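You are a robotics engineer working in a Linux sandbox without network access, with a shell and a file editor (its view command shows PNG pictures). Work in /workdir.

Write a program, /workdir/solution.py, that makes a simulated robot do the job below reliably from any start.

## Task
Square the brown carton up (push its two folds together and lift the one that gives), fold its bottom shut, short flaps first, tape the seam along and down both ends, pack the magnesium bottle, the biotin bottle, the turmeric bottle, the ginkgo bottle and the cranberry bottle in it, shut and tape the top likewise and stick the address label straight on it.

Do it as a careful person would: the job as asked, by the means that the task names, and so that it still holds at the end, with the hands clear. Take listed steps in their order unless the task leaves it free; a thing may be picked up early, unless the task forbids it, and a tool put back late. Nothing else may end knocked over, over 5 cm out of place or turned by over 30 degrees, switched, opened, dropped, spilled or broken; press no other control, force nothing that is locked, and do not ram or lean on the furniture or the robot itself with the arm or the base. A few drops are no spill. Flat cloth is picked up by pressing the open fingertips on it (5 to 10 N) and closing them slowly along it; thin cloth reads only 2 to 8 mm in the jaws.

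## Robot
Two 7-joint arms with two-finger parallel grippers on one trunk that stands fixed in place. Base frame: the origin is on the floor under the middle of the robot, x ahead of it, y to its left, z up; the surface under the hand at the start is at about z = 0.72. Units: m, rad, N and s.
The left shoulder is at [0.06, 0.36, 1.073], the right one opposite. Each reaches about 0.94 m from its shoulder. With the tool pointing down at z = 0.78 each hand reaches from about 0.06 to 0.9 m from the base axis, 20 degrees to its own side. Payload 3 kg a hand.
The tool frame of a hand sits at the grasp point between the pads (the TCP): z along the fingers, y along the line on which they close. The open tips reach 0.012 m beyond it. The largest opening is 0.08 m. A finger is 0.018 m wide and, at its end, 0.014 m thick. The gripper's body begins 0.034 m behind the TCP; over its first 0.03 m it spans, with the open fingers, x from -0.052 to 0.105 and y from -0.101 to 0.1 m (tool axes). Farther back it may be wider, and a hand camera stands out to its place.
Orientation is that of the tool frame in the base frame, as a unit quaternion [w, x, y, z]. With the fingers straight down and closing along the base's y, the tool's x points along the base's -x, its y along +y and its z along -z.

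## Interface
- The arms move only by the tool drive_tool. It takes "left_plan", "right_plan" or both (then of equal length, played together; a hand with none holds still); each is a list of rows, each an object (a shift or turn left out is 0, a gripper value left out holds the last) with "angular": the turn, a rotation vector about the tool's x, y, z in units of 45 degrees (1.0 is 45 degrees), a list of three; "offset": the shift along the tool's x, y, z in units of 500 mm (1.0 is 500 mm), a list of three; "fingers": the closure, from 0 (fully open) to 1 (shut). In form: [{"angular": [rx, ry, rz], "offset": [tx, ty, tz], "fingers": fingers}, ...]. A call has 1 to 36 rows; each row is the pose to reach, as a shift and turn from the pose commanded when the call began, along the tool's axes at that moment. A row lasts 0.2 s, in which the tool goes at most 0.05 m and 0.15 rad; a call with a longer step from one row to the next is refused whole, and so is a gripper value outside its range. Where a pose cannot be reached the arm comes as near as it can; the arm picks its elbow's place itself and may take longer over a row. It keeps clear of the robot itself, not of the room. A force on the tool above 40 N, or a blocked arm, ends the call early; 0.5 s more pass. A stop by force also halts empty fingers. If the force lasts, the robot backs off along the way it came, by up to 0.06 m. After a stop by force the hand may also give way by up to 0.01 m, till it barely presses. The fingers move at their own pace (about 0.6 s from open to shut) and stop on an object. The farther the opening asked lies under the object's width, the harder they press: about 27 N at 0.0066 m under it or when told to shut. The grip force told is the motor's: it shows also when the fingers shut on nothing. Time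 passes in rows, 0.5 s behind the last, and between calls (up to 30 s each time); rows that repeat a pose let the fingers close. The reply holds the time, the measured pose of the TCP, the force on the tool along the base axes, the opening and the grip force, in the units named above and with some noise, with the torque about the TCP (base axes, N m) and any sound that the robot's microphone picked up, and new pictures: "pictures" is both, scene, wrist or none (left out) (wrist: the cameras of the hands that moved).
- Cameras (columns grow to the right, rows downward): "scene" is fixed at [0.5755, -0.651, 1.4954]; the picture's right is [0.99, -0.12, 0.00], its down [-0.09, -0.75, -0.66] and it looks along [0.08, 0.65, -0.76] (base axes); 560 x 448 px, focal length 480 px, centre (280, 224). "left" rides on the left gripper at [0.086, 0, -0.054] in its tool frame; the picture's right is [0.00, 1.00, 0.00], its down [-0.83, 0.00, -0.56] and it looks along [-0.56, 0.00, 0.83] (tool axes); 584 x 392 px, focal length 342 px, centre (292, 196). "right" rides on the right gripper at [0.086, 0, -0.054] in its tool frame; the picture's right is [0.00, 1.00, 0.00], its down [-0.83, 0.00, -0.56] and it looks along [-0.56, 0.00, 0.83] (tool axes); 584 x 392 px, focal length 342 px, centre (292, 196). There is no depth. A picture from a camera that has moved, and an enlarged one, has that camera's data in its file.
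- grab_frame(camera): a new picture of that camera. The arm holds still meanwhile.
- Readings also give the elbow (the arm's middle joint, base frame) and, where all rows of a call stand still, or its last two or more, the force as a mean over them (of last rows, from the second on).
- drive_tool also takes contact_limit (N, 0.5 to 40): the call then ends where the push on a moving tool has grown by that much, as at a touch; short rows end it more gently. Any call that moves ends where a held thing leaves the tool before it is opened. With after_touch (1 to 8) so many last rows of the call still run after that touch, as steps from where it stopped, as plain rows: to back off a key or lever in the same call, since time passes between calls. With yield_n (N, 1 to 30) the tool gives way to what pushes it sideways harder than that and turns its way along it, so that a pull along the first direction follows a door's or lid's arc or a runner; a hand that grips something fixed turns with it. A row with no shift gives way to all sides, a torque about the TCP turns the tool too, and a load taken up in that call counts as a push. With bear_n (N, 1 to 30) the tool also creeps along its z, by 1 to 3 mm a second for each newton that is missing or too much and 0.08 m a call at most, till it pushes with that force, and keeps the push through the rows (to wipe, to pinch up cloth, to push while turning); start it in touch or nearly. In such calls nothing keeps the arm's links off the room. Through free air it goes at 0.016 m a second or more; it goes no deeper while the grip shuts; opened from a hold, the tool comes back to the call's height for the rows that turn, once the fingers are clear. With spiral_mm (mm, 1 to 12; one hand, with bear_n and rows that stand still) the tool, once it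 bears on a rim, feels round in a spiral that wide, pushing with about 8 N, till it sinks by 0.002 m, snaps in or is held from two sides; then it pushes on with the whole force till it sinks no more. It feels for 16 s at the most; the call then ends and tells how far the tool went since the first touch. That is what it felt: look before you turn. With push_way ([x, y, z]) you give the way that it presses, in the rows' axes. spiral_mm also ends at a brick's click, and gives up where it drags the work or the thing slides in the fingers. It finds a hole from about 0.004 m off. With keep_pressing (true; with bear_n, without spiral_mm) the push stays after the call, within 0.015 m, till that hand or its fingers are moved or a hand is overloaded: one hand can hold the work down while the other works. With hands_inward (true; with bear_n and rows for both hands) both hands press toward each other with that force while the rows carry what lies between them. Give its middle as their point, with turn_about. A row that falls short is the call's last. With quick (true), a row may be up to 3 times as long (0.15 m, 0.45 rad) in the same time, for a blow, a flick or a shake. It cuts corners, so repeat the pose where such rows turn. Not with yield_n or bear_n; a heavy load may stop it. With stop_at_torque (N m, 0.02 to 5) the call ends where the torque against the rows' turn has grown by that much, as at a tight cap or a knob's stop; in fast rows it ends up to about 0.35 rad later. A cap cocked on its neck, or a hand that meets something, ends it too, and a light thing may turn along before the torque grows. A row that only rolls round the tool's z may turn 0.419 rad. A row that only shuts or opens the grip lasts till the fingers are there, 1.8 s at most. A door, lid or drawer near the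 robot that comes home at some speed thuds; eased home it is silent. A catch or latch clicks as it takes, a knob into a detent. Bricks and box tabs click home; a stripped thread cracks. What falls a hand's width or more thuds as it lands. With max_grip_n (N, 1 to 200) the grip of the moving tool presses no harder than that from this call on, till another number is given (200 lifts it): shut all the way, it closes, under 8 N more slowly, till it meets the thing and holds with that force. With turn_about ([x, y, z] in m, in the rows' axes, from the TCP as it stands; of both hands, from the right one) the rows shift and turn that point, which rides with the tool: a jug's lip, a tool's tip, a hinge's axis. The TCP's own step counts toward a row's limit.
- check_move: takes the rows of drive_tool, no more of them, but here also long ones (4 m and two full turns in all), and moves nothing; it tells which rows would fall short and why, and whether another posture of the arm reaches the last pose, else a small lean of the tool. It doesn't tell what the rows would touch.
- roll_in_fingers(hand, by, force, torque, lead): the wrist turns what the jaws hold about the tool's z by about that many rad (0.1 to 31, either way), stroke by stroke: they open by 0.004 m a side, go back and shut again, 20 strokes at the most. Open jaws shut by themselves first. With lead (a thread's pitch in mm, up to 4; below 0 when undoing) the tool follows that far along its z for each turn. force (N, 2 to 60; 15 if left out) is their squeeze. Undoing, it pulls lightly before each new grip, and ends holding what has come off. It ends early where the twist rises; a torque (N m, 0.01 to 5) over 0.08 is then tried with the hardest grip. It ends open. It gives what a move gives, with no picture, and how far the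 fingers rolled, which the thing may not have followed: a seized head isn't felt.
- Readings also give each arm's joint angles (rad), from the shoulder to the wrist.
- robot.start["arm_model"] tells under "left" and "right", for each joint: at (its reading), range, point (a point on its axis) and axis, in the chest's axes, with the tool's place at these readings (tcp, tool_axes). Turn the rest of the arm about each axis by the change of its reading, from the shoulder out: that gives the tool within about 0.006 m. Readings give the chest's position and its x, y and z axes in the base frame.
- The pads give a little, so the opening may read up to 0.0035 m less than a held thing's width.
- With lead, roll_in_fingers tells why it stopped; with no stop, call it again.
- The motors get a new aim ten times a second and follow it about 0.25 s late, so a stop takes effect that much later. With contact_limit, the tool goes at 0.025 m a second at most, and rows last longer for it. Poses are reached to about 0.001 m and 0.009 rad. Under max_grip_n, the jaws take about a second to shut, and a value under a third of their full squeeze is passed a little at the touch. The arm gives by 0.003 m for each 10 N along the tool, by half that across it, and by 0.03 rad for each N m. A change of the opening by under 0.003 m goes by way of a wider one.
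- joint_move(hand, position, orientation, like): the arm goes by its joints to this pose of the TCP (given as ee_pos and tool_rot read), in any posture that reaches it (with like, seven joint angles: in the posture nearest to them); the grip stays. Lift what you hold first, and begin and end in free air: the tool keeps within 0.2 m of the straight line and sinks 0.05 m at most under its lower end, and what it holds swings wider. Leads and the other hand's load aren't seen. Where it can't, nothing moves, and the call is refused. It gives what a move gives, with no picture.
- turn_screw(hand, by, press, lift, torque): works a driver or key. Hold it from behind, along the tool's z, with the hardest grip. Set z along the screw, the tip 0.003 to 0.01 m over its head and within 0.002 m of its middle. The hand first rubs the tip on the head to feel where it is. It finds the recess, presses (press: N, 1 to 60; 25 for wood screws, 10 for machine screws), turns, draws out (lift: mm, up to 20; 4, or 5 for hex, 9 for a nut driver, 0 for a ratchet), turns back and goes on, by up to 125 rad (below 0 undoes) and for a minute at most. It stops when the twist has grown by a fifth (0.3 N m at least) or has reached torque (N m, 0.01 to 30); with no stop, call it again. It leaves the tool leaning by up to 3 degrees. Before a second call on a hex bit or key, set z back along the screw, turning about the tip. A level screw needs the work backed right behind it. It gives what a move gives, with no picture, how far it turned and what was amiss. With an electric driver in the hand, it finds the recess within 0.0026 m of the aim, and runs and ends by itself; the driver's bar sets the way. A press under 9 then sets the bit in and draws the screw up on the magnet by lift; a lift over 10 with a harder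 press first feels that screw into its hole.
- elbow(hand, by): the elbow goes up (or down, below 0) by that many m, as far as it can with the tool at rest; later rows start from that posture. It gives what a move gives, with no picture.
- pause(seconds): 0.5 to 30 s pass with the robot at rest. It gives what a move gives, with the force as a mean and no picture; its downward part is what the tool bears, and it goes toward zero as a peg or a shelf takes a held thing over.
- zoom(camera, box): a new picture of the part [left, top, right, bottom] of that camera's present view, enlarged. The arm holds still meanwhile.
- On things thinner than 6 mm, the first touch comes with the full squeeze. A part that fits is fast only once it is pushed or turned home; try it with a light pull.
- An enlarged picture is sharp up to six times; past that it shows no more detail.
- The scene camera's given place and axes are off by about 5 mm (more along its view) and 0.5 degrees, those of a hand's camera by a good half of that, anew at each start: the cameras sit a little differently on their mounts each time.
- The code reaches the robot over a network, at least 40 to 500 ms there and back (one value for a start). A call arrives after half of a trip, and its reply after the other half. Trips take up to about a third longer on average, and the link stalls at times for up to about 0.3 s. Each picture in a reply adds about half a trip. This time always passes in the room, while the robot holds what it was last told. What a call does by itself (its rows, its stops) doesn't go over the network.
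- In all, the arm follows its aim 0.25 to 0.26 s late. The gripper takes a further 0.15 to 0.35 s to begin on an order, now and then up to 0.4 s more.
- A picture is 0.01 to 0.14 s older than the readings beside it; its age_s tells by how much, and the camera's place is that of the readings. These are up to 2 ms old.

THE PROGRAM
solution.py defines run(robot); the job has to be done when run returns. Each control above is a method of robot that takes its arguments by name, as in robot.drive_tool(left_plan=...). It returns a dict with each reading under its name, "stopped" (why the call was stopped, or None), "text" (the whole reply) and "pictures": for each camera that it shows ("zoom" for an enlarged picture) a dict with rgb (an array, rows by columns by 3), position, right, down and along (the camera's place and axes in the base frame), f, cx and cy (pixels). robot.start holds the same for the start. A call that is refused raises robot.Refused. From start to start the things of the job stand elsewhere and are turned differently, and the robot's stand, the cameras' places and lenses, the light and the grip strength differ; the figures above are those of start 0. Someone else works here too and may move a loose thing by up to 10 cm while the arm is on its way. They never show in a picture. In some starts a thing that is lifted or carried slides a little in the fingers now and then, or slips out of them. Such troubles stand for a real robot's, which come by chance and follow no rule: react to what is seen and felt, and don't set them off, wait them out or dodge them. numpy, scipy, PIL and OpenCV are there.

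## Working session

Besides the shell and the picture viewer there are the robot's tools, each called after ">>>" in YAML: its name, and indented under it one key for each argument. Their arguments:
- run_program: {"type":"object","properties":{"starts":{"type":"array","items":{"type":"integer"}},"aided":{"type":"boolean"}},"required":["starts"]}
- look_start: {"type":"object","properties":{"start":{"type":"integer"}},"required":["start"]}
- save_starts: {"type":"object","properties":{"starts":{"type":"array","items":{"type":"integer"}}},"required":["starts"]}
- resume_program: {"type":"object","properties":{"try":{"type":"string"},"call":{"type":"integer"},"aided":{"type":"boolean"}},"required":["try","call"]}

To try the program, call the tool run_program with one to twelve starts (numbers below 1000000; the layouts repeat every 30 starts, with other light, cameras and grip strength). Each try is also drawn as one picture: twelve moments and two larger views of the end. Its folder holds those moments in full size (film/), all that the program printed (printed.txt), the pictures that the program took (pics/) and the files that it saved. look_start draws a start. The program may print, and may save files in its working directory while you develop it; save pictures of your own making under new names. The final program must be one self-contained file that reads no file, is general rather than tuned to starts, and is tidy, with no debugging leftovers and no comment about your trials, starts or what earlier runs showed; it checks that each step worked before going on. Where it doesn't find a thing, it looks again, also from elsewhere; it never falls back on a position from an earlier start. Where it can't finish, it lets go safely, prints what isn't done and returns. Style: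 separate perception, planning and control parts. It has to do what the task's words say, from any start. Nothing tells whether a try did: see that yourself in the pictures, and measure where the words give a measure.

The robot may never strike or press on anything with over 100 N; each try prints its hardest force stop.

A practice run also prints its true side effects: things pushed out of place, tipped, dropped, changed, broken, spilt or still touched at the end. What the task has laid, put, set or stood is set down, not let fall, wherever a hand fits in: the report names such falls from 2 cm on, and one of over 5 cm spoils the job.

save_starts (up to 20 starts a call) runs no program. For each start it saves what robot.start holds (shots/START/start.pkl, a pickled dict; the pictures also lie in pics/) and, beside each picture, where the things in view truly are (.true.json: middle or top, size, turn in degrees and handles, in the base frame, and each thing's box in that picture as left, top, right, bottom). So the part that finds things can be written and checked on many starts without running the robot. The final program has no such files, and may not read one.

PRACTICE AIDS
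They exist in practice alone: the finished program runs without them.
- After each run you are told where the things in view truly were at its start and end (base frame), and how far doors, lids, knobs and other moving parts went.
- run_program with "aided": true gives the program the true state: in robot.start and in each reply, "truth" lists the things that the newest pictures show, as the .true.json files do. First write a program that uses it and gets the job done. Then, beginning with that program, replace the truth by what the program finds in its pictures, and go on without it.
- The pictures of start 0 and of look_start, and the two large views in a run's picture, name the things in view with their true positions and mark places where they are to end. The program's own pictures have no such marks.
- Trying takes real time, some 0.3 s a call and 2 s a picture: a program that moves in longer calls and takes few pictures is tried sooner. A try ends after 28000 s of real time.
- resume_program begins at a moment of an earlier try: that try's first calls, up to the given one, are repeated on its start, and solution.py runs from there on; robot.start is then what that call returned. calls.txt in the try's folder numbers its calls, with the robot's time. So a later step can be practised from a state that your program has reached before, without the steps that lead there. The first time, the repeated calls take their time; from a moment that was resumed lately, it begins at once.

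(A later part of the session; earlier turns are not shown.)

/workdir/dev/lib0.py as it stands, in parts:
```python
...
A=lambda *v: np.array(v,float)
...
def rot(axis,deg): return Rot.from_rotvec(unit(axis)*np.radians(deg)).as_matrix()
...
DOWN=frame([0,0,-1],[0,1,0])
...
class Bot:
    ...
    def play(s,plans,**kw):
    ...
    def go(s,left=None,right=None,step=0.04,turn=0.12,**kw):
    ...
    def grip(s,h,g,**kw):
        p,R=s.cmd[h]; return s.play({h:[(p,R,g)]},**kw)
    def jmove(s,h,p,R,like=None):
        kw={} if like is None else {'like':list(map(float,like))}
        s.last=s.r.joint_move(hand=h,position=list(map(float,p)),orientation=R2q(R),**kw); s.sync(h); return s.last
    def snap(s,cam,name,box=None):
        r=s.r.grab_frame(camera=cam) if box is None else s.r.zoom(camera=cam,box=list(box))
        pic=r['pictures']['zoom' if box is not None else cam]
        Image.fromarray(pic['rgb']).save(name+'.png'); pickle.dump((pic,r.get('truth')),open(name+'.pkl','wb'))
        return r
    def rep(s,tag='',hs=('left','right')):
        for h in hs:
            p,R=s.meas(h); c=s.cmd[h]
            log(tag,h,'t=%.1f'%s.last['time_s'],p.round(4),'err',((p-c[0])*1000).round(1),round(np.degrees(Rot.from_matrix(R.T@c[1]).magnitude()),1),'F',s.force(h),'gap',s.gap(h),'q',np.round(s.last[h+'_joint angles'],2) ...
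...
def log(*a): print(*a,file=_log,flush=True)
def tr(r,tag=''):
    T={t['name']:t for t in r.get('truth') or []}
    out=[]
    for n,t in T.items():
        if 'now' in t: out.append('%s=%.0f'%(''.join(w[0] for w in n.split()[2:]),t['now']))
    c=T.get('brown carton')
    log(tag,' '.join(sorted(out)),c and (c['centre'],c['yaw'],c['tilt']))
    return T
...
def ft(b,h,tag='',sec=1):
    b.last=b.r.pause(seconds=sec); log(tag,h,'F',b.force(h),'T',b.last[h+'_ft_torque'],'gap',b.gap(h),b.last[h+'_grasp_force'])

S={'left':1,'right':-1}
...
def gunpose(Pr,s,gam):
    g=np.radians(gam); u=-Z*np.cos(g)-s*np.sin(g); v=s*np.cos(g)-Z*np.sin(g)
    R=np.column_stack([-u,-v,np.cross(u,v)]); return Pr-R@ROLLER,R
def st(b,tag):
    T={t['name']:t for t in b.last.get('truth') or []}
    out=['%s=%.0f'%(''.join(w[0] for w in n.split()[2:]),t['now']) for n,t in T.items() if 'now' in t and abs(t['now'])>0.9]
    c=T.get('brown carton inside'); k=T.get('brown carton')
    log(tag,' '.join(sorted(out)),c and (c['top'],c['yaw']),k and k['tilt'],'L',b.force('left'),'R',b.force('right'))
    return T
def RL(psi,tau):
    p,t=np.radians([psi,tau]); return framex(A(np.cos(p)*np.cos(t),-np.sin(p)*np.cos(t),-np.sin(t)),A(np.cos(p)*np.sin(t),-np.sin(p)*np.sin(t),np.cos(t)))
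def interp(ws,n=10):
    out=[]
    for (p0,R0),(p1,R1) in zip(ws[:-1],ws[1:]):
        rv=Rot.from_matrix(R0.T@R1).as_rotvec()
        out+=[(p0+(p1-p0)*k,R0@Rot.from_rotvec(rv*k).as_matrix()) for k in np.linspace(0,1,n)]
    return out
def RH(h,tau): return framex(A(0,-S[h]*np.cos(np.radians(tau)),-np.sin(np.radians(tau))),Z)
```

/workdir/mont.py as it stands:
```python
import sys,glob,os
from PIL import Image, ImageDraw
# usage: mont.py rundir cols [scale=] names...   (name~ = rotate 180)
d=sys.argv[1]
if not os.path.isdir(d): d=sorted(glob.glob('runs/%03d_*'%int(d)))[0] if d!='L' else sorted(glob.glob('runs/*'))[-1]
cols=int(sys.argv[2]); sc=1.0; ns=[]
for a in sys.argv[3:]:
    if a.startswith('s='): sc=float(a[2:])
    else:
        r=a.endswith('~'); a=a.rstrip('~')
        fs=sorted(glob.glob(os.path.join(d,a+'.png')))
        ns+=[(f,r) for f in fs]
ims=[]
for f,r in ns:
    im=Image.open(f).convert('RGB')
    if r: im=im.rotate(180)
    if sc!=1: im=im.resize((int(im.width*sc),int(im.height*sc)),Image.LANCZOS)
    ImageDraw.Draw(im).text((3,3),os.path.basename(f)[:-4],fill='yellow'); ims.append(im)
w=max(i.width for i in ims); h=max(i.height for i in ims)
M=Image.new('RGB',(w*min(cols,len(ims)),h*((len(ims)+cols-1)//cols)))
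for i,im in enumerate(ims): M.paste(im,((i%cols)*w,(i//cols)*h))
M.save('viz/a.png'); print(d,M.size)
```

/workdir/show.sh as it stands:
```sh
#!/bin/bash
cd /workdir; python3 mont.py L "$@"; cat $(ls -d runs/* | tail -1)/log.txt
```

View /workdir/viz/a.png

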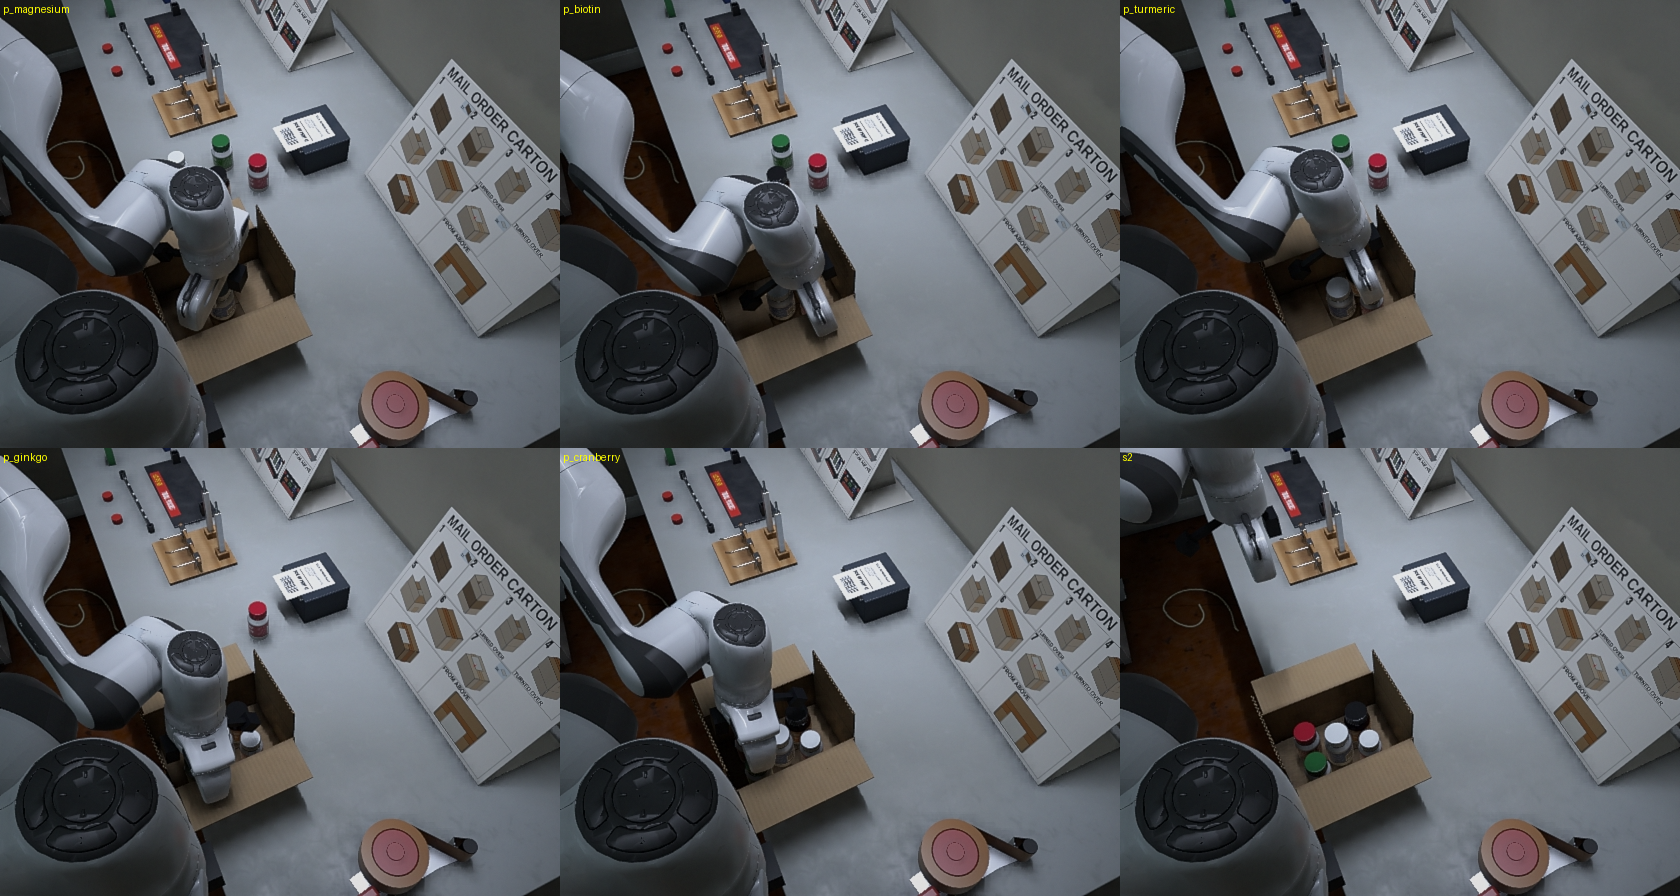

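```bash
cd /workdir; tail -n 2 runs/047_*/calls.txt; cat > dev/e1.py <<'E'
def press(b,h,n,rows=5):
    p,R=b.cmd[h]; b.play({h:[(p,R,None)]*rows},bear_n=n,push_way=list(R.T@-Z),keep_pressing=True)
def main(b):
    T=tr(b.snap('scene','s0')); c=A(0,0,0.833)
    c[:2]=T['brown carton inside']['top'][:2]; C=rot(Z,T['brown carton inside']['yaw'])
    W=lambda p,R,g=None:(c+C@p,C@R,g)
    def tipat(h,p,tau,g): R=RH(h,tau); return W(p-R@A(-0.009,0,0.012),R,g)
    def short(h,e,al,g,side,r=0.06):
        t=np.radians(al); K=A(e*(0.1068-r*np.sin(t)+0.0034*np.cos(t)),S[h]*0.04,-0.004+r*np.cos(t)+0.0034*np.sin(t))
        return tipat(h,K+X*side,40,g)
    def long(h,al,r=0.055):
        t=np.radians(al); R=RH(h,np.interp(al,[-90,0,60],[20,25,35])); s=S[h]
        d=A(0,-s*np.sin(t),np.cos(t)); n=A(0,s*np.cos(t),np.sin(t))
        return W(s*Y*0.0768+r*d+n*(0.0034+0.009*abs(R[:,0]@n))-0.012*R[:,2],R,0.06)
    up=lambda w,d:(w[0]+d,)+w[1:]
    hold=tipat('left',A(-0.02,0.066,0.0),40,0.04)
    b.jmove('left',A(0.6,0.1,1.02),hold[1],like=[0.08,0.46,0.17,1.82,1.38,1.12,0.94])
    w=short('right',1,-15,0.0,0.014)
    b.jmove('right',A(0.65,-0.3,1.02),w[1],like=[-0.65,0.51,0.53,1.82,0.99,1.34,0.93])
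    b.go(left=[up(hold,0.05*Z),hold],right=[up(w,0.06*Z),w]); press(b,'left',14); st(b,'hold'); b.rep()
    for lo,hi in ((-15,30),(30,60),(60,92)):
        b.go(right=[short('right',1,a,0.0,0.014,np.interp(a,[30,90],[0.06,0.05])) for a in np.linspace(lo,hi,5)],step=0.008); st(b,'far%d'%hi)
    press(b,'right',12); st(b,'pressed'); b.rep('',['right']); b.snap('scene','s1')
    w=short('left',-1,-15,0.08,0.04)
    b.go(left=[up(hold,0.1*Z),up(w,0.05*Z),w]); st(b,'pre')
    for lo,hi in ((-15,30),(30,60),(60,92)):
        b.go(left=[short('left',-1,a,0.08,0.04,np.interp(a,[30,90],[0.06,0.066])) for a in np.linspace(lo,hi,5)],step=0.008); st(b,'near%d'%hi)
    press(b,'left',14); st(b,'pressed'); b.rep('',['left']); b.snap('scene','s2')
    w=long('right',-108)
    b.go(right=[(b.cmd['right'][0]+A(0,-0.03,0.04),),up(w,A(0,-0.05,0.07)),up(w,A(0,-0.05,0)),w]); st(b,'under'); b.snap('scene','s3')
    for lo,hi in ((-108,-50),(-50,0),(0,45),(45,90)):
        b.go(right=[long('right',a) for a in np.linspace(lo,hi,6)],step=0.008); st(b,'rl%d'%hi)
    press(b,'right',14); st(b,'pressed')
    w=long('left',-108)
    b.go(left=[(b.cmd['left'][0]+A(0,0.03,0.04),),up(w,A(0,0.05,0.07)),up(w,A(0,0.05,0)),w]); st(b,'under'); b.snap('scene','s4')
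    for lo,hi in ((-108,-50),(-50,0),(0,45),(45,90)):
        b.go(left=[long('left',a) for a in np.linspace(lo,hi,6)],step=0.008); st(b,'ll%d'%hi)
    b.go(**{h:[long(h,k) for k in (75,55,35,15,-5)] for h in S},step=0.01); T=st(b,'free')
    b.snap('scene','s5')
    for n,t in T.items():
        if 'bottle' in n: log(n,t['centre'],t['tilt'])
E
cat dev/lib0.py dev/e1.py > solution.py
```

```text
263 536.3 s drive_tool
264 536.6 s grab_frame
```

>>> resume_program:
  try: "047_start18"
  call: 264
  aided: true

```text
start 18: the program ran to its end; ended at 602 s after 31 calls; force stops 0; side effects: none; picture: runs/048_start18/film.png
truly, at the start (base frame, m): brown carton middle [0.735, -0.06, 0.722], turned -90.0 degrees; magnesium bottle middle [0.625, 0.125, 0.764], turned -80.0 degrees; brown carton inside top [0.685, -0.06, 0.798], turned -90.0 degrees; biotin bottle middle [0.655, 0.21, 0.758], turned -105.0 degrees; turmeric bottle middle [0.715, 0.125, 0.763], turned -65.0 degrees; ginkgo bottle middle [0.755, 0.21, 0.761], turned -90.0 degrees; cranberry bottle middle [0.805, 0.125, 0.762], turned -98.0 degrees; address label middle [0.93, 0.165, 0.795], turned -90.0 degrees; brown carton back bottom flap middle [0.641, -0.21, 0.731], turned to 0.0 degrees (shut 90.0, open 0.0); brown carton front bottom flap middle [0.641, -0.06, 0.722], turned to 0.0 degrees (shut 90.0, open 0.0); brown carton left bottom flap middle [0.645, -0.03, 0.728], turned to 0.0 degrees (shut 90.0, open 0.0); brown carton back wall middle [0.735, -0.21, 0.731], turned to 178.0 degrees (shut 90.0, open 0.0); brown carton right wall middle [0.735, -0.24, 0.724], turned to 2.0 degrees (shut 90.0, open 0.0); brown carton left wall middle [0.735, -0.03, 0.728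], turned to 2.0 degrees (shut 90.0, open 0.0); display hook middle [0.721, 0.363, 0.755], turned -90.0 degrees; stand post middle [0.815, 0.375, 0.809], turned -90.0 degrees
truly, at the end (base frame, m): brown carton middle [0.625, -0.039, 0.777], turned 1.0 degrees; magnesium bottle middle [0.626, -0.115, 0.767], turned -124.0 degrees; biotin bottle middle [0.676, -0.145, 0.765], turned -101.0 degrees; turmeric bottle middle [0.674, -0.09, 0.77], turned -65.0 degrees; ginkgo bottle middle [0.575, -0.151, 0.768], turned 89.0 degrees; cranberry bottle middle [0.577, -0.089, 0.769], turned 80.0 degrees; address label middle [0.93, 0.165, 0.795], turned -90.0 degrees; brown carton front top flap middle [0.625, -0.047, 0.87], turned to 13.2 degrees (shut 90.0, open 0.0); brown carton back top flap middle [0.633, -0.178, 0.868], turned to 22.3 degrees (shut 90.0, open 0.0); brown carton back wall middle [0.633, -0.192, 0.777], turned to 92.3 degrees (shut 90.0, open 0.0); brown carton left top flap middle [0.56, -0.115, 0.831], turned to 87.3 degrees (shut 90.0, open 0.0); brown carton right top flap middle [0.697, -0.116, 0.831], turned to 87.8 degrees (shut 90.0, open 0.0); brown carton front bottom flap middle [0.625, -0.077, 0.722], turned to 90.0 degrees (shut 90.0, open 0.0); brown carton back bottom flap middle [0.632, -0.154, 0.722], turned to 90.0 degrees (shut 90.0, open 0.0); brown carton left wall middle [0.522, -0.117, 0.777], turned to 87.7 degrees (shut 90.0, open 0.0); brown carton right wall middle [0.736, -0.114, 0.777], turned to 87.7 degrees (shut 90.0, open 0.0)
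truly, parts that move: brown carton back bottom flap turns from 90 (shut) to 0 (open) degrees: 0 at the start, 0 to 90 on the way, 90 at the end; brown carton front bottom flap turns from 90 (shut) to 0 (open) degrees: 0 at the start, 0 to 90 on the way, 90 at the end; brown carton left bottom flap turns from 90 (shut) to 0 (open) degrees: 0 at the start, 0 to 89.7 on the way, 89.7 at the end; brown carton back wall turns from 90 (shut) to 0 (open) degrees: 178 at the start, 92.3 to 178 on the way, 92.3 at the end; brown carton right wall turns from 90 (shut) to 0 (open) degrees: 2 at the start, 2 to 87.7 on the way, 87.7 at the end; brown carton left wall turns from 90 (shut) to 0 (open) degrees: 2 at the start, 2 to 87.7 on the way, 87.7 at the end; brown carton front top flap turns from 90 (shut) to 0 (open) degrees: -92.2 at the start, -109.1 to 90.3 on the way, 13.2 at the end; brown carton left top flap turns from 90 (shut) to 0 (open) degrees: 0 at the start, 0 to 102.6 on the way, 87.3 at the end
```

```bash
cd /workdir; ./show.sh 3 s0 s1 s2 s3 s4 s5
```

```text
runs/048_start18 (1680, 896)
 btf=-92 fbf=90 ftf=-92 ltf=0 lw=88 rtf=-0 rw=88 ([0.623, -0.04, 0.777], 1.0, 90)
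hold bw=92 fbf=90 ftf=-97 lbf=90 lw=88 rw=88 ([0.625, -0.116, 0.728], 1.0) 90 L [-0.4 -1.4 12.2] R [-0.2  0.5 -0.1]
 left t=546.8 [ 0.6032 -0.0478  0.8386] err [0. 0. 0.] 0.0 F [-0.4 -1.4 12.2] gap 0.0404 q [0.4  0.66 0.16 1.85 1.41 0.64 0.89]
 right t=546.8 [ 0.7677 -0.157   0.9002] err [ 2.4 -0.  -0.5] 0.3 F [-0.2  0.5 -0.1] gap 0.0 q [-0.23  0.85  0.47  1.47  0.68  0.94  1.2 ]
far30 btf=-92 fbf=90 ftf=-97 lbf=90 lw=88 rtf=29 rw=88 ([0.625, -0.116, 0.728], 1.0) 90 L [-0.7 -1.6 12.6] R [ 4.4 -1.5  0.9]
far60 btf=-92 bw=92 fbf=90 ftf=-97 lw=88 rtf=58 rw=88 ([0.625, -0.116, 0.728], 1.0) 90 L [-0.6 -2.4 12.6] R [-1.  -2.5  5.3]
far92 btf=-92 bw=92 fbf=90 ftf=-97 lw=88 rtf=89 rw=88 ([0.625, -0.116, 0.728], 1.0) 90 L [-0.6 -0.7 15.5] R [-2.1 -0.9  3.2]
pressed btf=-99 bw=92 fbf=90 ftf=-97 rbf=90 rtf=97 rw=88 ([0.625, -0.116, 0.728], 1.0) 90 L [ 0.6 -3.9 13.2] R [-1.4  0.3  7. ]
 right t=554.8 [ 0.6953 -0.1579  0.8407] err [0. 0. 0.] 0.0 F [-1.4  0.3  7. ] gap 0.0 q [-0.3   0.78  0.51  1.78  0.8   0.77  1.  ]
pre btf=-103 bw=92 ftf=-92 lw=88 rbf=90 rtf=101 rw=88 ([0.625, -0.116, 0.728], 1.0) 90 L [0.2 0.2 0. ] R [-3.5 -0.1 12.2]
near30 bbf=90 btf=-103 bw=92 ftf=-92 ltf=27 rbf=90 rtf=101 rw=88 ([0.625, -0.116, 0.728], 1.0) 90 L [-5.3  1.6  1.6] R [-0.8  0.4 11.7]
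near60 bbf=90 btf=-103 bw=92 ftf=-92 ltf=61 rbf=90 rtf=101 rw=88 ([0.626, -0.115, 0.728], 1.0) 90 L [-1.8 -0.2  3.1] R [ 0.1  0.7 11.4]
near92 btf=-103 bw=92 fbf=90 ftf=-99 ltf=96 rbf=90 rtf=101 rw=88 ([0.626, -0.115, 0.728], 1.0) 90 L [-1.3 -0.2  5.5] R [-0.9  0.4 10.9]
pressed btf=-103 bw=92 fbf=90 ftf=-108 ltf=102 rbf=90 rtf=101 rw=88 ([0.626, -0.115, 0.728], 1.0) 90 L [-3.9  0.1 11.2] R [-1.2  0.4 11.6]
 left t=566.7 [ 0.6232 -0.0707  0.8337] err [0. 0. 0.] 0.0 F [-3.9  0.1 11.2] gap 0.08 q [0.42 0.74 0.17 1.74 1.35 0.62 0.96]
under bbf=90 btf=-92 bw=92 fbf=90 ftf=-109 ltf=103 lw=88 rtf=101 ([0.626, -0.116, 0.728], 1.0) 90 L [-5.5  3.3 13.5] R [-0.5 -0.1  0.1]
rl-50 btf=-59 bw=92 fbf=90 ftf=-109 ltf=103 lw=88 rtf=101 rw=88 ([0.626, -0.116, 0.728], 1.0) 90 L [-5.3  0.7 14.7] R [ 0.1 -1.1 -1.8]
rl0 btf=-2 bw=92 fbf=90 ftf=-109 ltf=103 lw=88 rtf=101 rw=88 ([0.626, -0.116, 0.728], 1.0) 90 L [-4.6  0.5 13.5] R [-0.3 -1.7 -0.7]
rl45 btf=49 bw=92 fbf=90 ftf=-109 ltf=103 lw=88 rtf=101 rw=88 ([0.626, -0.116, 0.728], 1.0) 90 L [-4.5  0.1 13. ] R [-0.2 -2.3  0. ]
rl90 bbf=90 btf=91 bw=92 fbf=90 ftf=-109 ltf=103 lw=88 rtf=101 ([0.626, -0.116, 0.728], 1.0) 90 L [-3.8  1.1 12.8] R [-0.8 -3.1 15.8]
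pressed bbf=90 btf=91 bw=92 fbf=90 ftf=-109 ltf=103 lw=88 rtf=101 ([0.626, -0.116, 0.728], 1.0) 90 L [-3.8  1.1 12.8] R [-0.5 -2.8 12.6]
under bbf=90 btf=90 bw=92 fbf=90 ftf=-92 ltf=90 lw=88 rtf=90 ([0.626, -0.115, 0.728], 1.0) 90 L [-1.   0.  -0.1] R [-1.5 -2.2 13.2]
ll-50 bbf=90 btf=90 bw=92 ftf=-57 ltf=90 lw=88 rtf=90 rw=88 ([0.626, -0.115, 0.728], 1.0) 90 L [-0.5  1.1  0.2] R [-0.1 -0.5 13.3]
ll0 bbf=90 btf=90 bw=92 ftf=-1 ltf=90 lw=88 rtf=90 rw=88 ([0.626, -0.115, 0.728], 1.0) 90 L [0.3 0.9 0.4] R [ 1.4 -0.1 12.4]
ll45 bbf=90 btf=90 bw=92 ftf=49 ltf=90 lw=88 rtf=90 rw=88 ([0.626, -0.115, 0.728], 1.0) 90 L [1.2 2.9 0.9] R [ 0.1 -0.9 13.7]
ll90 bbf=90 btf=90 bw=92 fbf=90 ftf=90 ltf=90 lw=88 rtf=90 ([0.626, -0.115, 0.728], 1.0) 90 L [-1.3  3.5 12.2] R [ 0.1 -1.2 14.8]
free bbf=90 btf=22 bw=92 fbf=90 ftf=13 ltf=87 lw=88 rtf=88 ([0.626, -0.115, 0.728], 1.0) 90 L [ 0.5 -0.3 -0.1] R [ 0.3 -0.4  0.2]
magnesium bottle [0.626, -0.115, 0.767] 0
biotin bottle [0.676, -0.145, 0.765] 0
turmeric bottle [0.674, -0.09, 0.77] 0
ginkgo bottle [0.575, -0.151, 0.768] 0
cranberry bottle [0.577, -0.089, 0.769] 0
```

View /workdir/viz/a.png

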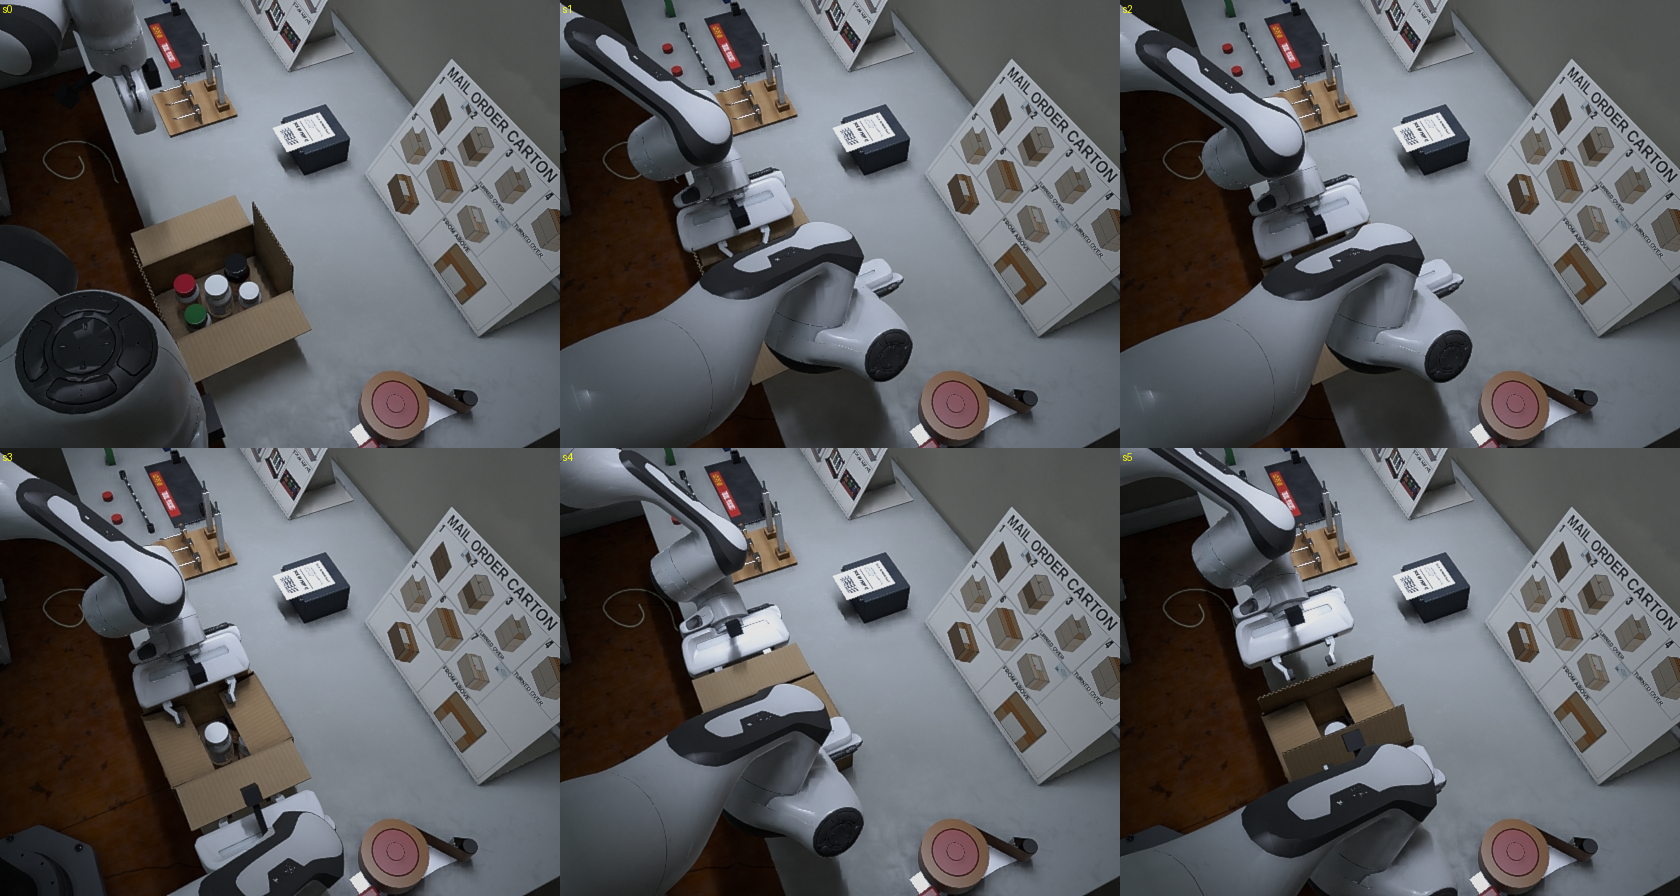

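```bash
cd /workdir; for r in 037 038 039; do cut -c1-170 runs/${r}_*/log.txt; done; tail -n 9 runs/048_*/calls.txt; grep -l bear_n runs/03[4-6]*/solution.py runs/040*/solution.py
```

```text
s bbf=52 btf=2 bw=92 fbf=44 lbf=88 lw=88 rbf=89 rw=88 ([0.655, -0.12, 0.901], -180.0) 90 L [-0.3 -0.2 -0.5] R [ 0.1  0.6 -0.3]
 left t=199.9 [ 0.6197 -0.1213  0.9806] err [ 0.3 -1.3 -0.8] 0.2 F [-0.5 -0.4 -1.2] gap 0.0799 q [ 0.64  0.56  0.13  1.6  -0.43  0.78  1.01]
held bbf=87 bw=92 fbf=87 lbf=90 lw=88 rbf=90 rw=88 ([0.654, -0.123, 0.901], -179.0) 90 L [-0.4  0.2 12.7] R [ 0.2 -0.2 -1. ]
hold bbf=88 bw=92 fbf=89 lbf=90 lw=88 rbf=90 rw=88 ([0.654, -0.123, 0.901], -179.0) 90 L [-0.1 -0.4 12.8] R [ 0.  -0.5 -0.2]
 right t=207.3 [ 0.6598 -0.4196  1.0002] err [0. 0. 0.] 0.0 F [-0.1  0.5  0.7] gap 0.0699 q [ 0.2   0.25 -0.32  1.95  0.09  0.96 -0.34]
up right t=221.8 [ 0.7912 -0.2812  1.1704] err [ 1.2 -1.2  0.4] 0.2 F [-0.5 -0.1 -3.7] gap 0.0219 q [-0.17  0.73 -0.04  1.19  1.53  1.77  1.22]
s bbf=90 bw=92 fbf=90 lbf=90 lw=88 rbf=90 rw=88 ([0.655, -0.123, 0.901], -179.0) 90 L [-0.2 -0.8 12.9] R [-0.5 -0.1 -3.7]
pre right t=224.3 [ 0.823  -0.1238  1.0429] err [-1.  -0.8 -0.6] 0.3 F [ 0.5 -0.1 -4. ] gap 0.0219 q [0.03 0.96 0.02 1.08 1.57 1.52 1.1 ]
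free right F [-1.2 -0.3 -4.1] T [-0.06, 0.07, -0.03] gap 0.0219 45.2
TEXT ['heard: rip', "stopped in row 9 (right hand): the force on the tool changed by as much as was asked; the commanded pose now lies on the row's lin"]
touch right F [ 1.7  0.  -3.9] T [-0.09, -0.19, -0.02] gap 0.0219 45.0
roller [ 0.77115525 -0.12090157  0.85946928]
touch bbf=90 bw=92 fbf=90 lbf=90 lw=88 rbf=90 rw=88 ([0.654, -0.123, 0.901], -179.0) 90 L [-0.2  0.  12.9] R [ 1.7  0.  -3.9]
press roller [ 0.7707 -0.1225  0.8594] F [ 3.4  0.2 -4.2] T [0.0, -0.68, -0.05] L [ 0.7  0.5 13.8]
TEXT ['heard: rip']
up roller [ 0.7707 -0.1236  0.9026] F [ 4.1 -0.6 -4.7] T [-0.09, -0.59, -0.04] L [ 0.   1.  13.8]
corner roller [ 0.7706 -0.1238  0.9079] F [ 4.6 -0.1 -3.5] T [-0.02, -0.64, -0.08] L [-0.3 -0.1 13.3]
TEXT ['heard: rip']
corner roller [ 0.7685 -0.1241  0.9136] F [ 3.9  0.  -2.8] T [-0.03, -0.6, -0.07] L [ 0.1 -0.2 13.7]
corner roller [ 0.7658 -0.1235  0.9167] F [ 4.2 -0.2 -2.6] T [0.02, -0.58, -0.06] L [ 0.8  0.1 12.9]
corner roller [ 0.7647 -0.1235  0.919 ] F [ 5.3 -0.3 -2.4] T [-0.07, -0.78, -0.05] L [-0.2  0.4 13.1]
corner roller [ 0.7626 -0.1232  0.9211] F [ 5.4 -0.9  2. ] T [-0.02, -0.87, -0.06] L [-0.4 -0.1 12.8]
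top roller [ 0.7541 -0.1232  0.9223] F [ 7.4 -0.3  3.2] T [0.03, -1.27, -0.1] L [ 0.7  0.4 13.4]
top roller [ 0.7347 -0.123   0.9234] F [ 8.4 -0.1  6.2] T [0.04, -1.47, -0.1] L [-1.4  0.3 12.4]
TEXT ['heard: rip']
top roller [ 0.7023 -0.122   0.9236] F [0.5 1.1 2.6] T [0.06, 0.2, -0.01] L [ 1.2  0.  14. ]
top bbf=90 bw=92 fbf=90 lbf=90 lw=88 rbf=90 rw=88 ([0.654, -0.122, 0.901], -179.0) 90 L [ 1.2  0.  14. ] R [0.5 1.1 2.6]
side bbf=90 bw=92 fbf=90 lbf=90 lw=88 rbf=90 rw=88 ([0.654, -0.123, 0.901], -179.0) 90 L [1.6 0.6 4.3] R [-0.1 -0.1  4.8]
 left t=250.1 [ 0.6528 -0.0561  0.9214] err [-1.2  1.1 -6.4] 0.1 F [1.6 0.6 4.3] gap 0.0802 q [0.08 0.7  0.44 1.73 1.39 0.8  0.86]
hold bbf=90 bw=92 fbf=90 lbf=90 lw=88 rbf=90 rw=88 ([0.654, -0.123, 0.901], -179.0) 90 L [ 0.8  1.2 12.9] R [0.4 0.5 3.7]
TEXT ['heard: rip']
top roller [ 0.6606 -0.1232  0.9233] F [0.7 0.2 5.3] T [0.09, -0.2, 0.01] L [-0.2  0.  14.9]
TEXT ['heard: rip']
top roller [ 0.6215 -0.1226  0.9225] F [1.2 0.8 3.8] T [0.0, -0.53, 0.04] L [-2.   0.6 13.8]
TEXT ['heard: rip, rip']
top roller [ 0.5801 -0.1236  0.921 ] F [-0.2  0.5  1.5] T [0.06, -0.58, 0.04] L [-0.5 -0.8 15. ]
TEXT ['heard: rip']
top roller [ 0.5465 -0.1239  0.9202] F [-0.4 -0.5  0. ] T [-0.05, -0.34, -0.03] L [ 0.6  0.2 12. ]
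corner roller [ 0.5424 -0.1229  0.92  ] F [ 0.1 -0.3  1.5] T [-0.12, -0.69, -0.05] L [ 0.7  0.6 15.9]
corner roller [ 0.54   -0.1232  0.9196] F [-0.7  0.9  1.5] T [-0.09, -0.81, -0.01] L [ 0.7  0.2 14.4]
corner roller [ 0.5313 -0.1232  0.9125] F [-8.6  0.4  3.3] T [-0.2, -0.1, -0.21] L [ 1.5  1.2 13.1]
corner roller [ 0.5305 -0.1227  0.9111] F [-7.1 -0.4  3.9] T [-0.09, -0.43, -0.04] L [ 0.6  0.4 14.2]
TEXT ['heard: rip']
corner roller [ 0.5269 -0.1237  0.8985] F [-3.  -0.3 -3.8] T [0.0, 0.51, 0.0] L [-0.2  0.4 14.5]
down roller [ 0.5273 -0.1235  0.8803] F [-3.3  1.1 -4.5] T [-0.02, 0.61, 0.01] L [ 0.1  0.2 14.9]
down roller [ 0.5269 -0.1237  0.8458] F [-2.4 -0.1 -4.2] T [-0.02, 0.55, 0.06] L [-0.2  0.5 15. ]
down bbf=90 bw=92 fbf=90 lbf=90 lw=88 rbf=90 rw=88 ([0.654, -0.123, 0.901], -179.0) 90 L [-0.2  0.5 15. ] R [-2.4 -0.1 -4.2]
tilt60 roller [ 0.5276 -0.1234  0.8476] F [-3.5 -0.9 -3.8] T [-0.03, 0.71, -0.01] L [-0.6  0.3 14.5]
tilt50 roller [ 0.5276 -0.1242  0.8494] F [-0.9  0.4 -5.1] T [0.01, 0.53, 0.0] L [ 0.3  0.1 14.6]
TEXT ['heard: snap']
tilt44 roller [ 0.5281 -0.1239  0.8496] F [-2.9  0.2 -4.7] T [-0.06, 0.75, -0.08] L [ 0.4  0.1 14.4]
off roller [ 0.4901 -0.1247  0.852 ] F [-0.4 -0.3 -4.3] T [-0.03, 0.3, 0.0] L [ 0.   1.4 15.7]
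off roller [ 0.4619 -0.1241  0.9011] F [-0.9 -0.3 -3.3] T [0.01, 0.32, 0.0] L [-1.3  0.2 13.6]
off roller [ 0.463  -0.1234  1.0021] F [ 0.   0.7 -4.5] T [-0.04, 0.24, -0.01] L [-0.4  0.1 15.8]
free bbf=90 bw=92 fbf=90 lbf=90 lw=88 rbf=90 rw=88 ([0.654, -0.121, 0.901], -179.0) 90 L [0.1 0.2 0.1] R [ 0.9  0.6 -4.3]
hold bbf=90 bw=92 fbf=90 lbf=90 lw=88 rbf=90 rw=88 ([0.654, -0.123, 0.901], -179.0) 90 L [-1.1 -0.8 16.3] R [-3.2  0.8 -3.5]
down roller [ 0.5298 -0.1221  0.893 ] F [-7.2  0.5 -4.7] T [-0.03, 1.02, -0.03] L [ 2.7  0.1 18.9]
TEXT ['heard: rip']
down roller [ 0.5306 -0.1217  0.8827] F [-9.2  0.6 -3.9] T [0.0, 1.09, -0.05] L [ 4.3 -1.3 17.1]
down roller [ 0.5313 -0.1215  0.8728] F [-9.7  0.2 -3.5] T [-0.02, 1.07, -0.05] L [ 4.5 -1.2 18.4]
TEXT ['heard: rip']
down roller [ 0.5326 -0.1227  0.8624] F [-10.3  -0.4  -3.4] T [-0.03, 1.17, -0.08] L [ 4.1 -0.6 17.9]
down roller [ 0.5329 -0.1218  0.852 ] F [-9.3  0.8 -2.6] T [0.0, 1.16, -0.01] L [ 4.7  0.2 18.3]
down roller [ 0.5346 -0.1222  0.8416] F [-8.5 -0.4 -3.9] T [0.03, 1.18, 0.02] L [ 4.  -1.1 17.7]
down roller [ 0.5357 -0.1225  0.8314] F [-9.5  0.5 -2.8] T [0.0, 1.24, 0.06] L [ 5.1 -0.6 17.4]
tilt60 roller [ 0.5367 -0.1231  0.8401] F [-4.9 -0.8 -3.7] T [0.0, 0.96, 0.03] L [ 3.8  0.5 17.7]
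tilt50 roller [ 0.5373 -0.123   0.8431] F [-1.9  0.3 -3.7] T [-0.01, 0.59, 0.06] L [ 2.5  0.1 18.9]
tilt44 roller [ 0.5375 -0.1229  0.844 ] F [-2.1  0.2 -3.9] T [-0.06, 0.67, 0.06] L [ 3.5  0.3 18.8]
tilt40 roller [ 0.5329 -0.1209  0.845 ] F [-11.3  -0.9   1.9] T [-0.09, 0.85, 0.0] L [ 4.4  0.6 18.3]
tilt36 roller [ 0.5296 -0.12    0.846 ] F [-15.9  -1.2   5.4] T [-0.18, 1.09, 0.03] L [ 5.8  0.6 17.5]
tilt32 roller [ 0.5304 -0.1199  0.8479] F [-17.6  -1.4   9.5] T [-0.06, 1.1, 0.15] L [ 5.8  1.1 17.4]
off roller [ 0.5004 -0.1223  0.8548] F [-0.2  0.5 -3.5] T [-0.03, 0.32, 0.07] L [ 3.3 -0.2 18.7]
TEXT ['heard: snap']
off roller [ 0.4652 -0.1215  1.0069] F [-0.4 -0.9 -4.6] T [-0.04, 0.27, -0.02] L [ 3.9  0.1 17.9]
free bbf=90 bw=92 fbf=90 lbf=90 lw=88 rbf=90 rw=88 ([0.66, -0.117, 0.901], -176.0) 90 L [ 0.4  0.7 -1.2] R [ 0.9 -0.7 -4.2]
287 583.0 s drive_tool
288 586.4 s drive_tool
289 586.7 s grab_frame
290 590.1 s drive_tool
291 593.1 s drive_tool
292 595.9 s drive_tool
293 597.9 s drive_tool
294 601.1 s drive_tool
295 601.4 s grab_frame
runs/034_start18/solution.py
runs/035_start18/solution.py
runs/036_start18/solution.py
runs/040_start18/solution.py
```

```bash
cd /workdir; sed -n '/^def main/,$p' runs/035_*/solution.py; cut -c1-170 runs/035_*/log.txt; sed -n '/^def main/,$p' runs/040_*/solution.py; cut -c1-170 runs/040_*/log.txt
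```

```text
def main(b):
    p,R=b.cmd['left']
    b.play({'left':[(p,R,None)]*5},bear_n=14,push_way=list(R.T@-Z),keep_pressing=True); st(b,'hold')
    y=-0.123
    def say(tag):
        p,R=b.meas('right'); log(tag,'roller',(p+R@ROLLER).round(4),'F',b.force('right'),'T',b.last['right_ft_torque'],'L',b.force('left'))
    b.go(right=gunpose(A(0.769,y,0.86),-X,0),step=0.003); say('press')
    for z in (0.87,0.88,0.89,0.90,0.9095):
        b.go(right=gunpose(A(0.769,y,z),-X,0),step=0.005); say('up')
    C=A(0.760,y,0.9085)
    for a in (20,45,70,90):
        b.go(right=gunpose(C+0.009*A(np.cos(np.radians(a)),0,np.sin(np.radians(a))),-X,0),step=0.003); say('corner')
    for x in (0.75,0.73,0.71):
        b.go(right=gunpose(A(x,y,0.9175),-X,0),step=0.005); say('top')
    st(b,'top'); b.snap('scene','s0')
    b.go(left=(b.cmd['left'][0]+A(-0.03,0,0.06),)); st(b,'off')
    b.go(left=(A(0.55,0.15,1.1),))
    b.jmove('left',*campose(A(0.78,0.1,1.0),A(0.75,y,0.89)))
    b.snap('left','l1'); st(b,'look'); log([t['name'] for t in b.last['truth']])
    b.go(left=campose(A(0.86,0.08,0.95),A(0.76,y,0.88)))
    b.snap('left','l2')
hold bbf=88 bw=92 fbf=88 lbf=90 lw=88 rbf=90 rw=88 ([0.655, -0.124, 0.901], -179.0) 90 L [-1.1  0.2 12.5] R [ 2.  -0.5 -4.8]
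TEXT ['heard: rip']
press roller [ 0.7718 -0.1224  0.8603] F [ 3.4  0.7 -3.5] T [-0.05, -0.63, -0.08] L [-2.5  1.9 13. ]
TEXT ['heard: rip']
up roller [ 0.7715 -0.1225  0.8703] F [ 3.4 -0.5 -4.7] T [-0.1, -0.62, -0.05] L [-2.5  1.5 13.5]
up roller [ 0.7717 -0.1227  0.8802] F [ 3.4 -0.5 -4.7] T [-0.04, -0.61, -0.07] L [-1.7  1.3 12.6]
TEXT ['heard: rip']
up roller [ 0.7718 -0.1228  0.8906] F [ 2.9  0.8 -4.2] T [-0.03, -0.59, -0.08] L [-0.7  0.2 11.6]
up roller [ 0.7717 -0.1232  0.9002] F [ 3.3 -0.4 -3.8] T [-0.03, -0.47, -0.05] L [-1.4  0.  12.8]
up roller [ 0.7666 -0.1224  0.9107] F [ 0.3  0.3 -4.2] T [-0.02, 0.08, -0.04] L [-2.3  1.9 12.9]
corner roller [ 0.7667 -0.1226  0.9121] F [ 0.1  0.4 -3.9] T [-0.04, 0.09, 0.0] L [-1.3 -0.1 12.7]
corner roller [ 0.7661 -0.1227  0.9156] F [ 0.   0.4 -3.4] T [-0.01, 0.07, 0.02] L [-1.3  0.8 13.7]
corner roller [ 0.7622 -0.1229  0.9176] F [ 0.1  0.3 -5.2] T [-0.03, 0.08, 0.01] L [-1.5  1.1 13.9]
corner roller [ 0.7589 -0.1228  0.9174] F [ 0.2  0.1 -4.7] T [-0.01, 0.11, -0.05] L [-0.7  1.  15.1]
top roller [ 0.7486 -0.1228  0.9181] F [ 0.   0.2 -3.8] T [0.0, 0.05, 0.0] L [-1.4  1.1 13.7]
top roller [ 0.7293 -0.1229  0.919 ] F [ 0.6  0.1 -3.4] T [-0.02, 0.1, -0.04] L [-1.2 -0.1 12.4]
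top roller [ 0.7096 -0.1236  0.9189] F [ 0.1 -0.3 -4.6] T [-0.03, 0.04, -0.01] L [-1.7  0.  13. ]
top bbf=90 bw=92 fbf=90 lbf=90 lw=88 rbf=90 rw=88 ([0.655, -0.124, 0.901], -179.0) 90 L [-1.7  0.  13. ] R [ 0.1 -0.3 -4.6]
TEXT ['heard: snap, rip']
off bbf=89 bw=92 fbf=89 lbf=90 lw=88 rbf=90 rw=88 ([0.654, -0.123, 0.901], -179.0) 90 L [0.2 0.3 0.8] R [-0.2  1.6 -3.6]
look bbf=89 bw=92 fbf=89 lbf=90 lw=88 rbf=90 ([0.654, -0.123, 0.901], -179.0) 90 L [-0.5  0.  -0.4] R [-0.5  0.4 -2.8]
['brown carton', 'magnesium bottle', 'brown carton inside', 'biotin bottle', 'turmeric bottle', 'ginkgo bottle', 'cranberry bottle', 'address label', 'red tape gun', 'bro
SHORT left [-27.5   6.2  20.1]
left hand out of reach, approached as far as the arm can: row 2 (row 2: the arm is stretched; short by 0.012 m and 0.07 rad)
STOP
def main(b):
    y=-0.1225
    def say(tag):
        p,R=b.meas('right'); log(tag,'roller',(p+R@ROLLER).round(4),'F',b.force('right'),'T',b.last['right_ft_torque'],b.gap('right'))
    G=lambda x,z,gam=0: gunpose(A(x,y,z),-X,gam)
    for x in (0.776,0.773,0.772,0.7715,0.771,0.7705,0.77,0.7695,0.769,0.7685):
        b.go(right=G(x,0.868),step=0.002); b.last=b.r.pause(seconds=0.6); say('x%.4f'%x)
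        if 'rip' in b.last['text']: log('rip')
    b.go(right=G(0.80,0.868),step=0.004); b.go(right=G(0.80,1.0))
    b.go(right=G(0.74,1.0))
    for z in (0.94,0.927,0.925,0.924,0.9235,0.923,0.9225,0.922,0.9215,0.921):
        b.go(right=G(0.74,z),step=0.002); b.last=b.r.pause(seconds=0.6); say('z%.4f'%z)
        if 'rip' in b.last['text']: log('rip')
x0.7760 roller [ 0.7768 -0.1219  0.8687] F [ 0.2 -0.1 -4.7] T [0.0, 0.08, -0.02] 0.0219
x0.7730 roller [ 0.7742 -0.1221  0.8683] F [-0.1  0.1 -4.6] T [-0.02, 0.11, -0.03] 0.0219
x0.7720 roller [ 0.774  -0.1221  0.8686] F [ 0.2 -0.5 -4. ] T [-0.03, 0.06, 0.01] 0.0219
x0.7715 roller [ 0.7727 -0.1226  0.8684] F [ 0.8 -0.2 -4.3] T [-0.02, 0.09, -0.04] 0.0219
x0.7710 roller [ 0.7724 -0.1225  0.8684] F [-0.3  0.4 -4.9] T [-0.03, 0.07, 0.01] 0.0219
x0.7705 roller [ 0.7713 -0.1221  0.8688] F [ 0.1  1.  -2.7] T [-0.02, 0.1, 0.02] 0.0219
x0.7700 roller [ 0.7713 -0.1221  0.8688] F [ 0.8  0.3 -4.2] T [-0.04, 0.08, -0.01] 0.0219
x0.7695 roller [ 0.7712 -0.1215  0.8682] F [ 1.2  0.4 -3.9] T [-0.05, -0.05, -0.01] 0.0219
x0.7690 roller [ 0.7712 -0.1215  0.8682] F [ 0.9  0.2 -4. ] T [0.0, -0.05, -0.01] 0.0219
x0.7685 roller [ 0.7712 -0.1226  0.8685] F [ 1.8 -0.3 -4.2] T [-0.07, -0.28, -0.03] 0.0219
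z0.9400 roller [ 0.7417 -0.1213  0.9404] F [-1.2  0.3 -4.6] T [-0.01, 0.09, 0.0] 0.0219
z0.9270 roller [ 0.7427 -0.1208  0.9276] F [-0.4  0.2 -3.7] T [0.0, 0.08, 0.0] 0.0219
z0.9250 roller [ 0.7412 -0.1214  0.9252] F [ 0.2 -0.5 -4.1] T [-0.03, 0.08, 0.02] 0.0219
z0.9240 roller [ 0.7414 -0.1213  0.9249] F [ 0.7  1.2 -2.4] T [-0.01, 0.07, -0.01] 0.0219
z0.9235 roller [ 0.7412 -0.1209  0.9248] F [ 0.7  0.6 -1.4] T [-0.04, 0.09, 0.0] 0.0219
TEXT ['heard: rip']
z0.9230 roller [ 0.7407 -0.1213  0.9247] F [ 0.8 -0.6  3.3] T [-0.03, 0.2, 0.01] 0.0219
z0.9225 roller [ 0.741  -0.1214  0.9247] F [ 0.  -0.4  3. ] T [-0.03, 0.21, 0.02] 0.0219
z0.9220 roller [ 0.7407 -0.1213  0.9247] F [ 0.6 -0.5  2.4] T [-0.01, 0.21, 0.01] 0.0219
z0.9215 roller [ 0.741  -0.1214  0.9243] F [0.1 0.  3.8] T [-0.02, 0.34, 0.02] 0.0219
z0.9210 roller [ 0.7411 -0.1208  0.9243] F [0.5 0.8 3.4] T [-0.1, 0.29, 0.0] 0.0219
```

```bash
cd /workdir; cat >> dev/lib0.py <<'E'
def press(b,h,n,rows=5):
    p,R=b.cmd[h]; b.play({h:[(p,R,None)]*rows},bear_n=n,push_way=list(R.T@-Z),keep_pressing=True)
up=lambda w,d:(w[0]+d,)+tuple(w[1:])
E
cat > dev/e1.py <<'E'
def main(b):
    c=A(0.626,-0.1155,0.833); C=rot(Z,1)
    W=lambda p,R,g=None:(c+C@p,C@R,g)
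    def long(h,al,x,g,r=0.055):
        t=np.radians(al); R=RH(h,np.interp(al,[-90,0,60],[20,25,35])); s=S[h]
        d=A(0,-s*np.sin(t),np.cos(t)); n=A(0,s*np.cos(t),np.sin(t))
        return W(x*X+s*Y*0.0768+r*d+n*(0.0034+0.009*abs(R[:,0]@n))-0.012*R[:,2],R,g)
    w=long('right',-108,0.085,0)
    b.go(right=[(b.cmd['right'][0]+A(0,-0.03,0.04),),up(w,A(0,-0.05,0.07)),up(w,A(0,-0.05,0)),w]); st(b,'under')
    b.go(right=[long('right',a,0.085,0) for a in np.linspace(-108,86,20)],step=0.01); st(b,'rl')
    press(b,'right',14); st(b,'pressed')
    w=long('left',-108,-0.03,0.06)
    b.go(left=[(b.cmd['left'][0]+A(0,0.03,0.04),),up(w,A(0,0.05,0.07)),up(w,A(0,0.05,0)),w]); st(b,'under')
    b.go(left=[long('left',a,-0.03,0.06) for a in np.linspace(-108,86,20)],step=0.01); st(b,'ll')
    b.go(left=[long('left',k,-0.03,0.06) for k in (75,55,35,15,-5)],step=0.015); st(b,'free')
    R=RL(180,110)
    def sweep(al):
        t=np.radians(al); r=np.interp(al,[0,90],[0.055,0.037])
        K=A(-0.05,0.0768-r*np.sin(t)+0.0034*np.cos(t),r*np.cos(t)+0.0034*np.sin(t))
        return W(K-0.04*Y-R@A(0.009,0,0.012),R,0.08)
    w=sweep(-10)
    b.go(left=[(b.cmd['left'][0]+A(-0.02,0.03,0.07),),(w[0]+A(-0.02,0.04,0.09),RL(120,60)),up(w,0.06*Z),w]); st(b,'pre'); b.snap('scene','s0')
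    for lo,hi in ((-10,45),(45,86)):
        b.go(left=[sweep(a) for a in np.linspace(lo,hi,6)],step=0.01); st(b,'sweep')
    press(b,'left',20); st(b,'hold'); b.snap('scene','s1')
    b.go(right=[(b.cmd['right'][0]+A(0,-0.04,0.05),),(A(0.66,-0.36,1.0),)]); st(b,'away')
    Rg=rot(Z,10)@DOWN
    b.jmove('right',A(0.66,-0.42,1.0),Rg,like=[0,0.6,0,1.6,0,1.0,0]); T=tr(b.snap('scene','s2')); log(T.get('red tape gun'))
    g=A(0.779,-0.428,0.749)+rot(Z,10)@A(-0.045,-0.017,0.003)
    b.go(right=[(g+A(0,0,0.1),Rg,0.05),(g+A(0,0,0.02),Rg,0.05)])
    b.go(right=(g,),step=0.01)
    b.grip('right',0.0)
    b.go(right=[(g+0.05*Z,),(A(0.68,-0.45,1.03),),(A(0.70,-0.40,1.07),rot(Z,-90)@DOWN),(A(0.79,-0.28,1.10),gunpose(Z,-X,0)[1])]); b.rep('up',['right'])
    y=c[1]+0.002
    b.go(right=[gunpose(A(0.775,y,0.90),-X,0),gunpose(A(0.775,y,0.87),-X,0)]); b.rep('pre',['right']); ft(b,'right','free')
    b.snap('left','l0'); b.snap('right','r0'); b.snap('scene','s3')
E
cat dev/lib0.py dev/e1.py > solution.py
```

```text
(no output)
```

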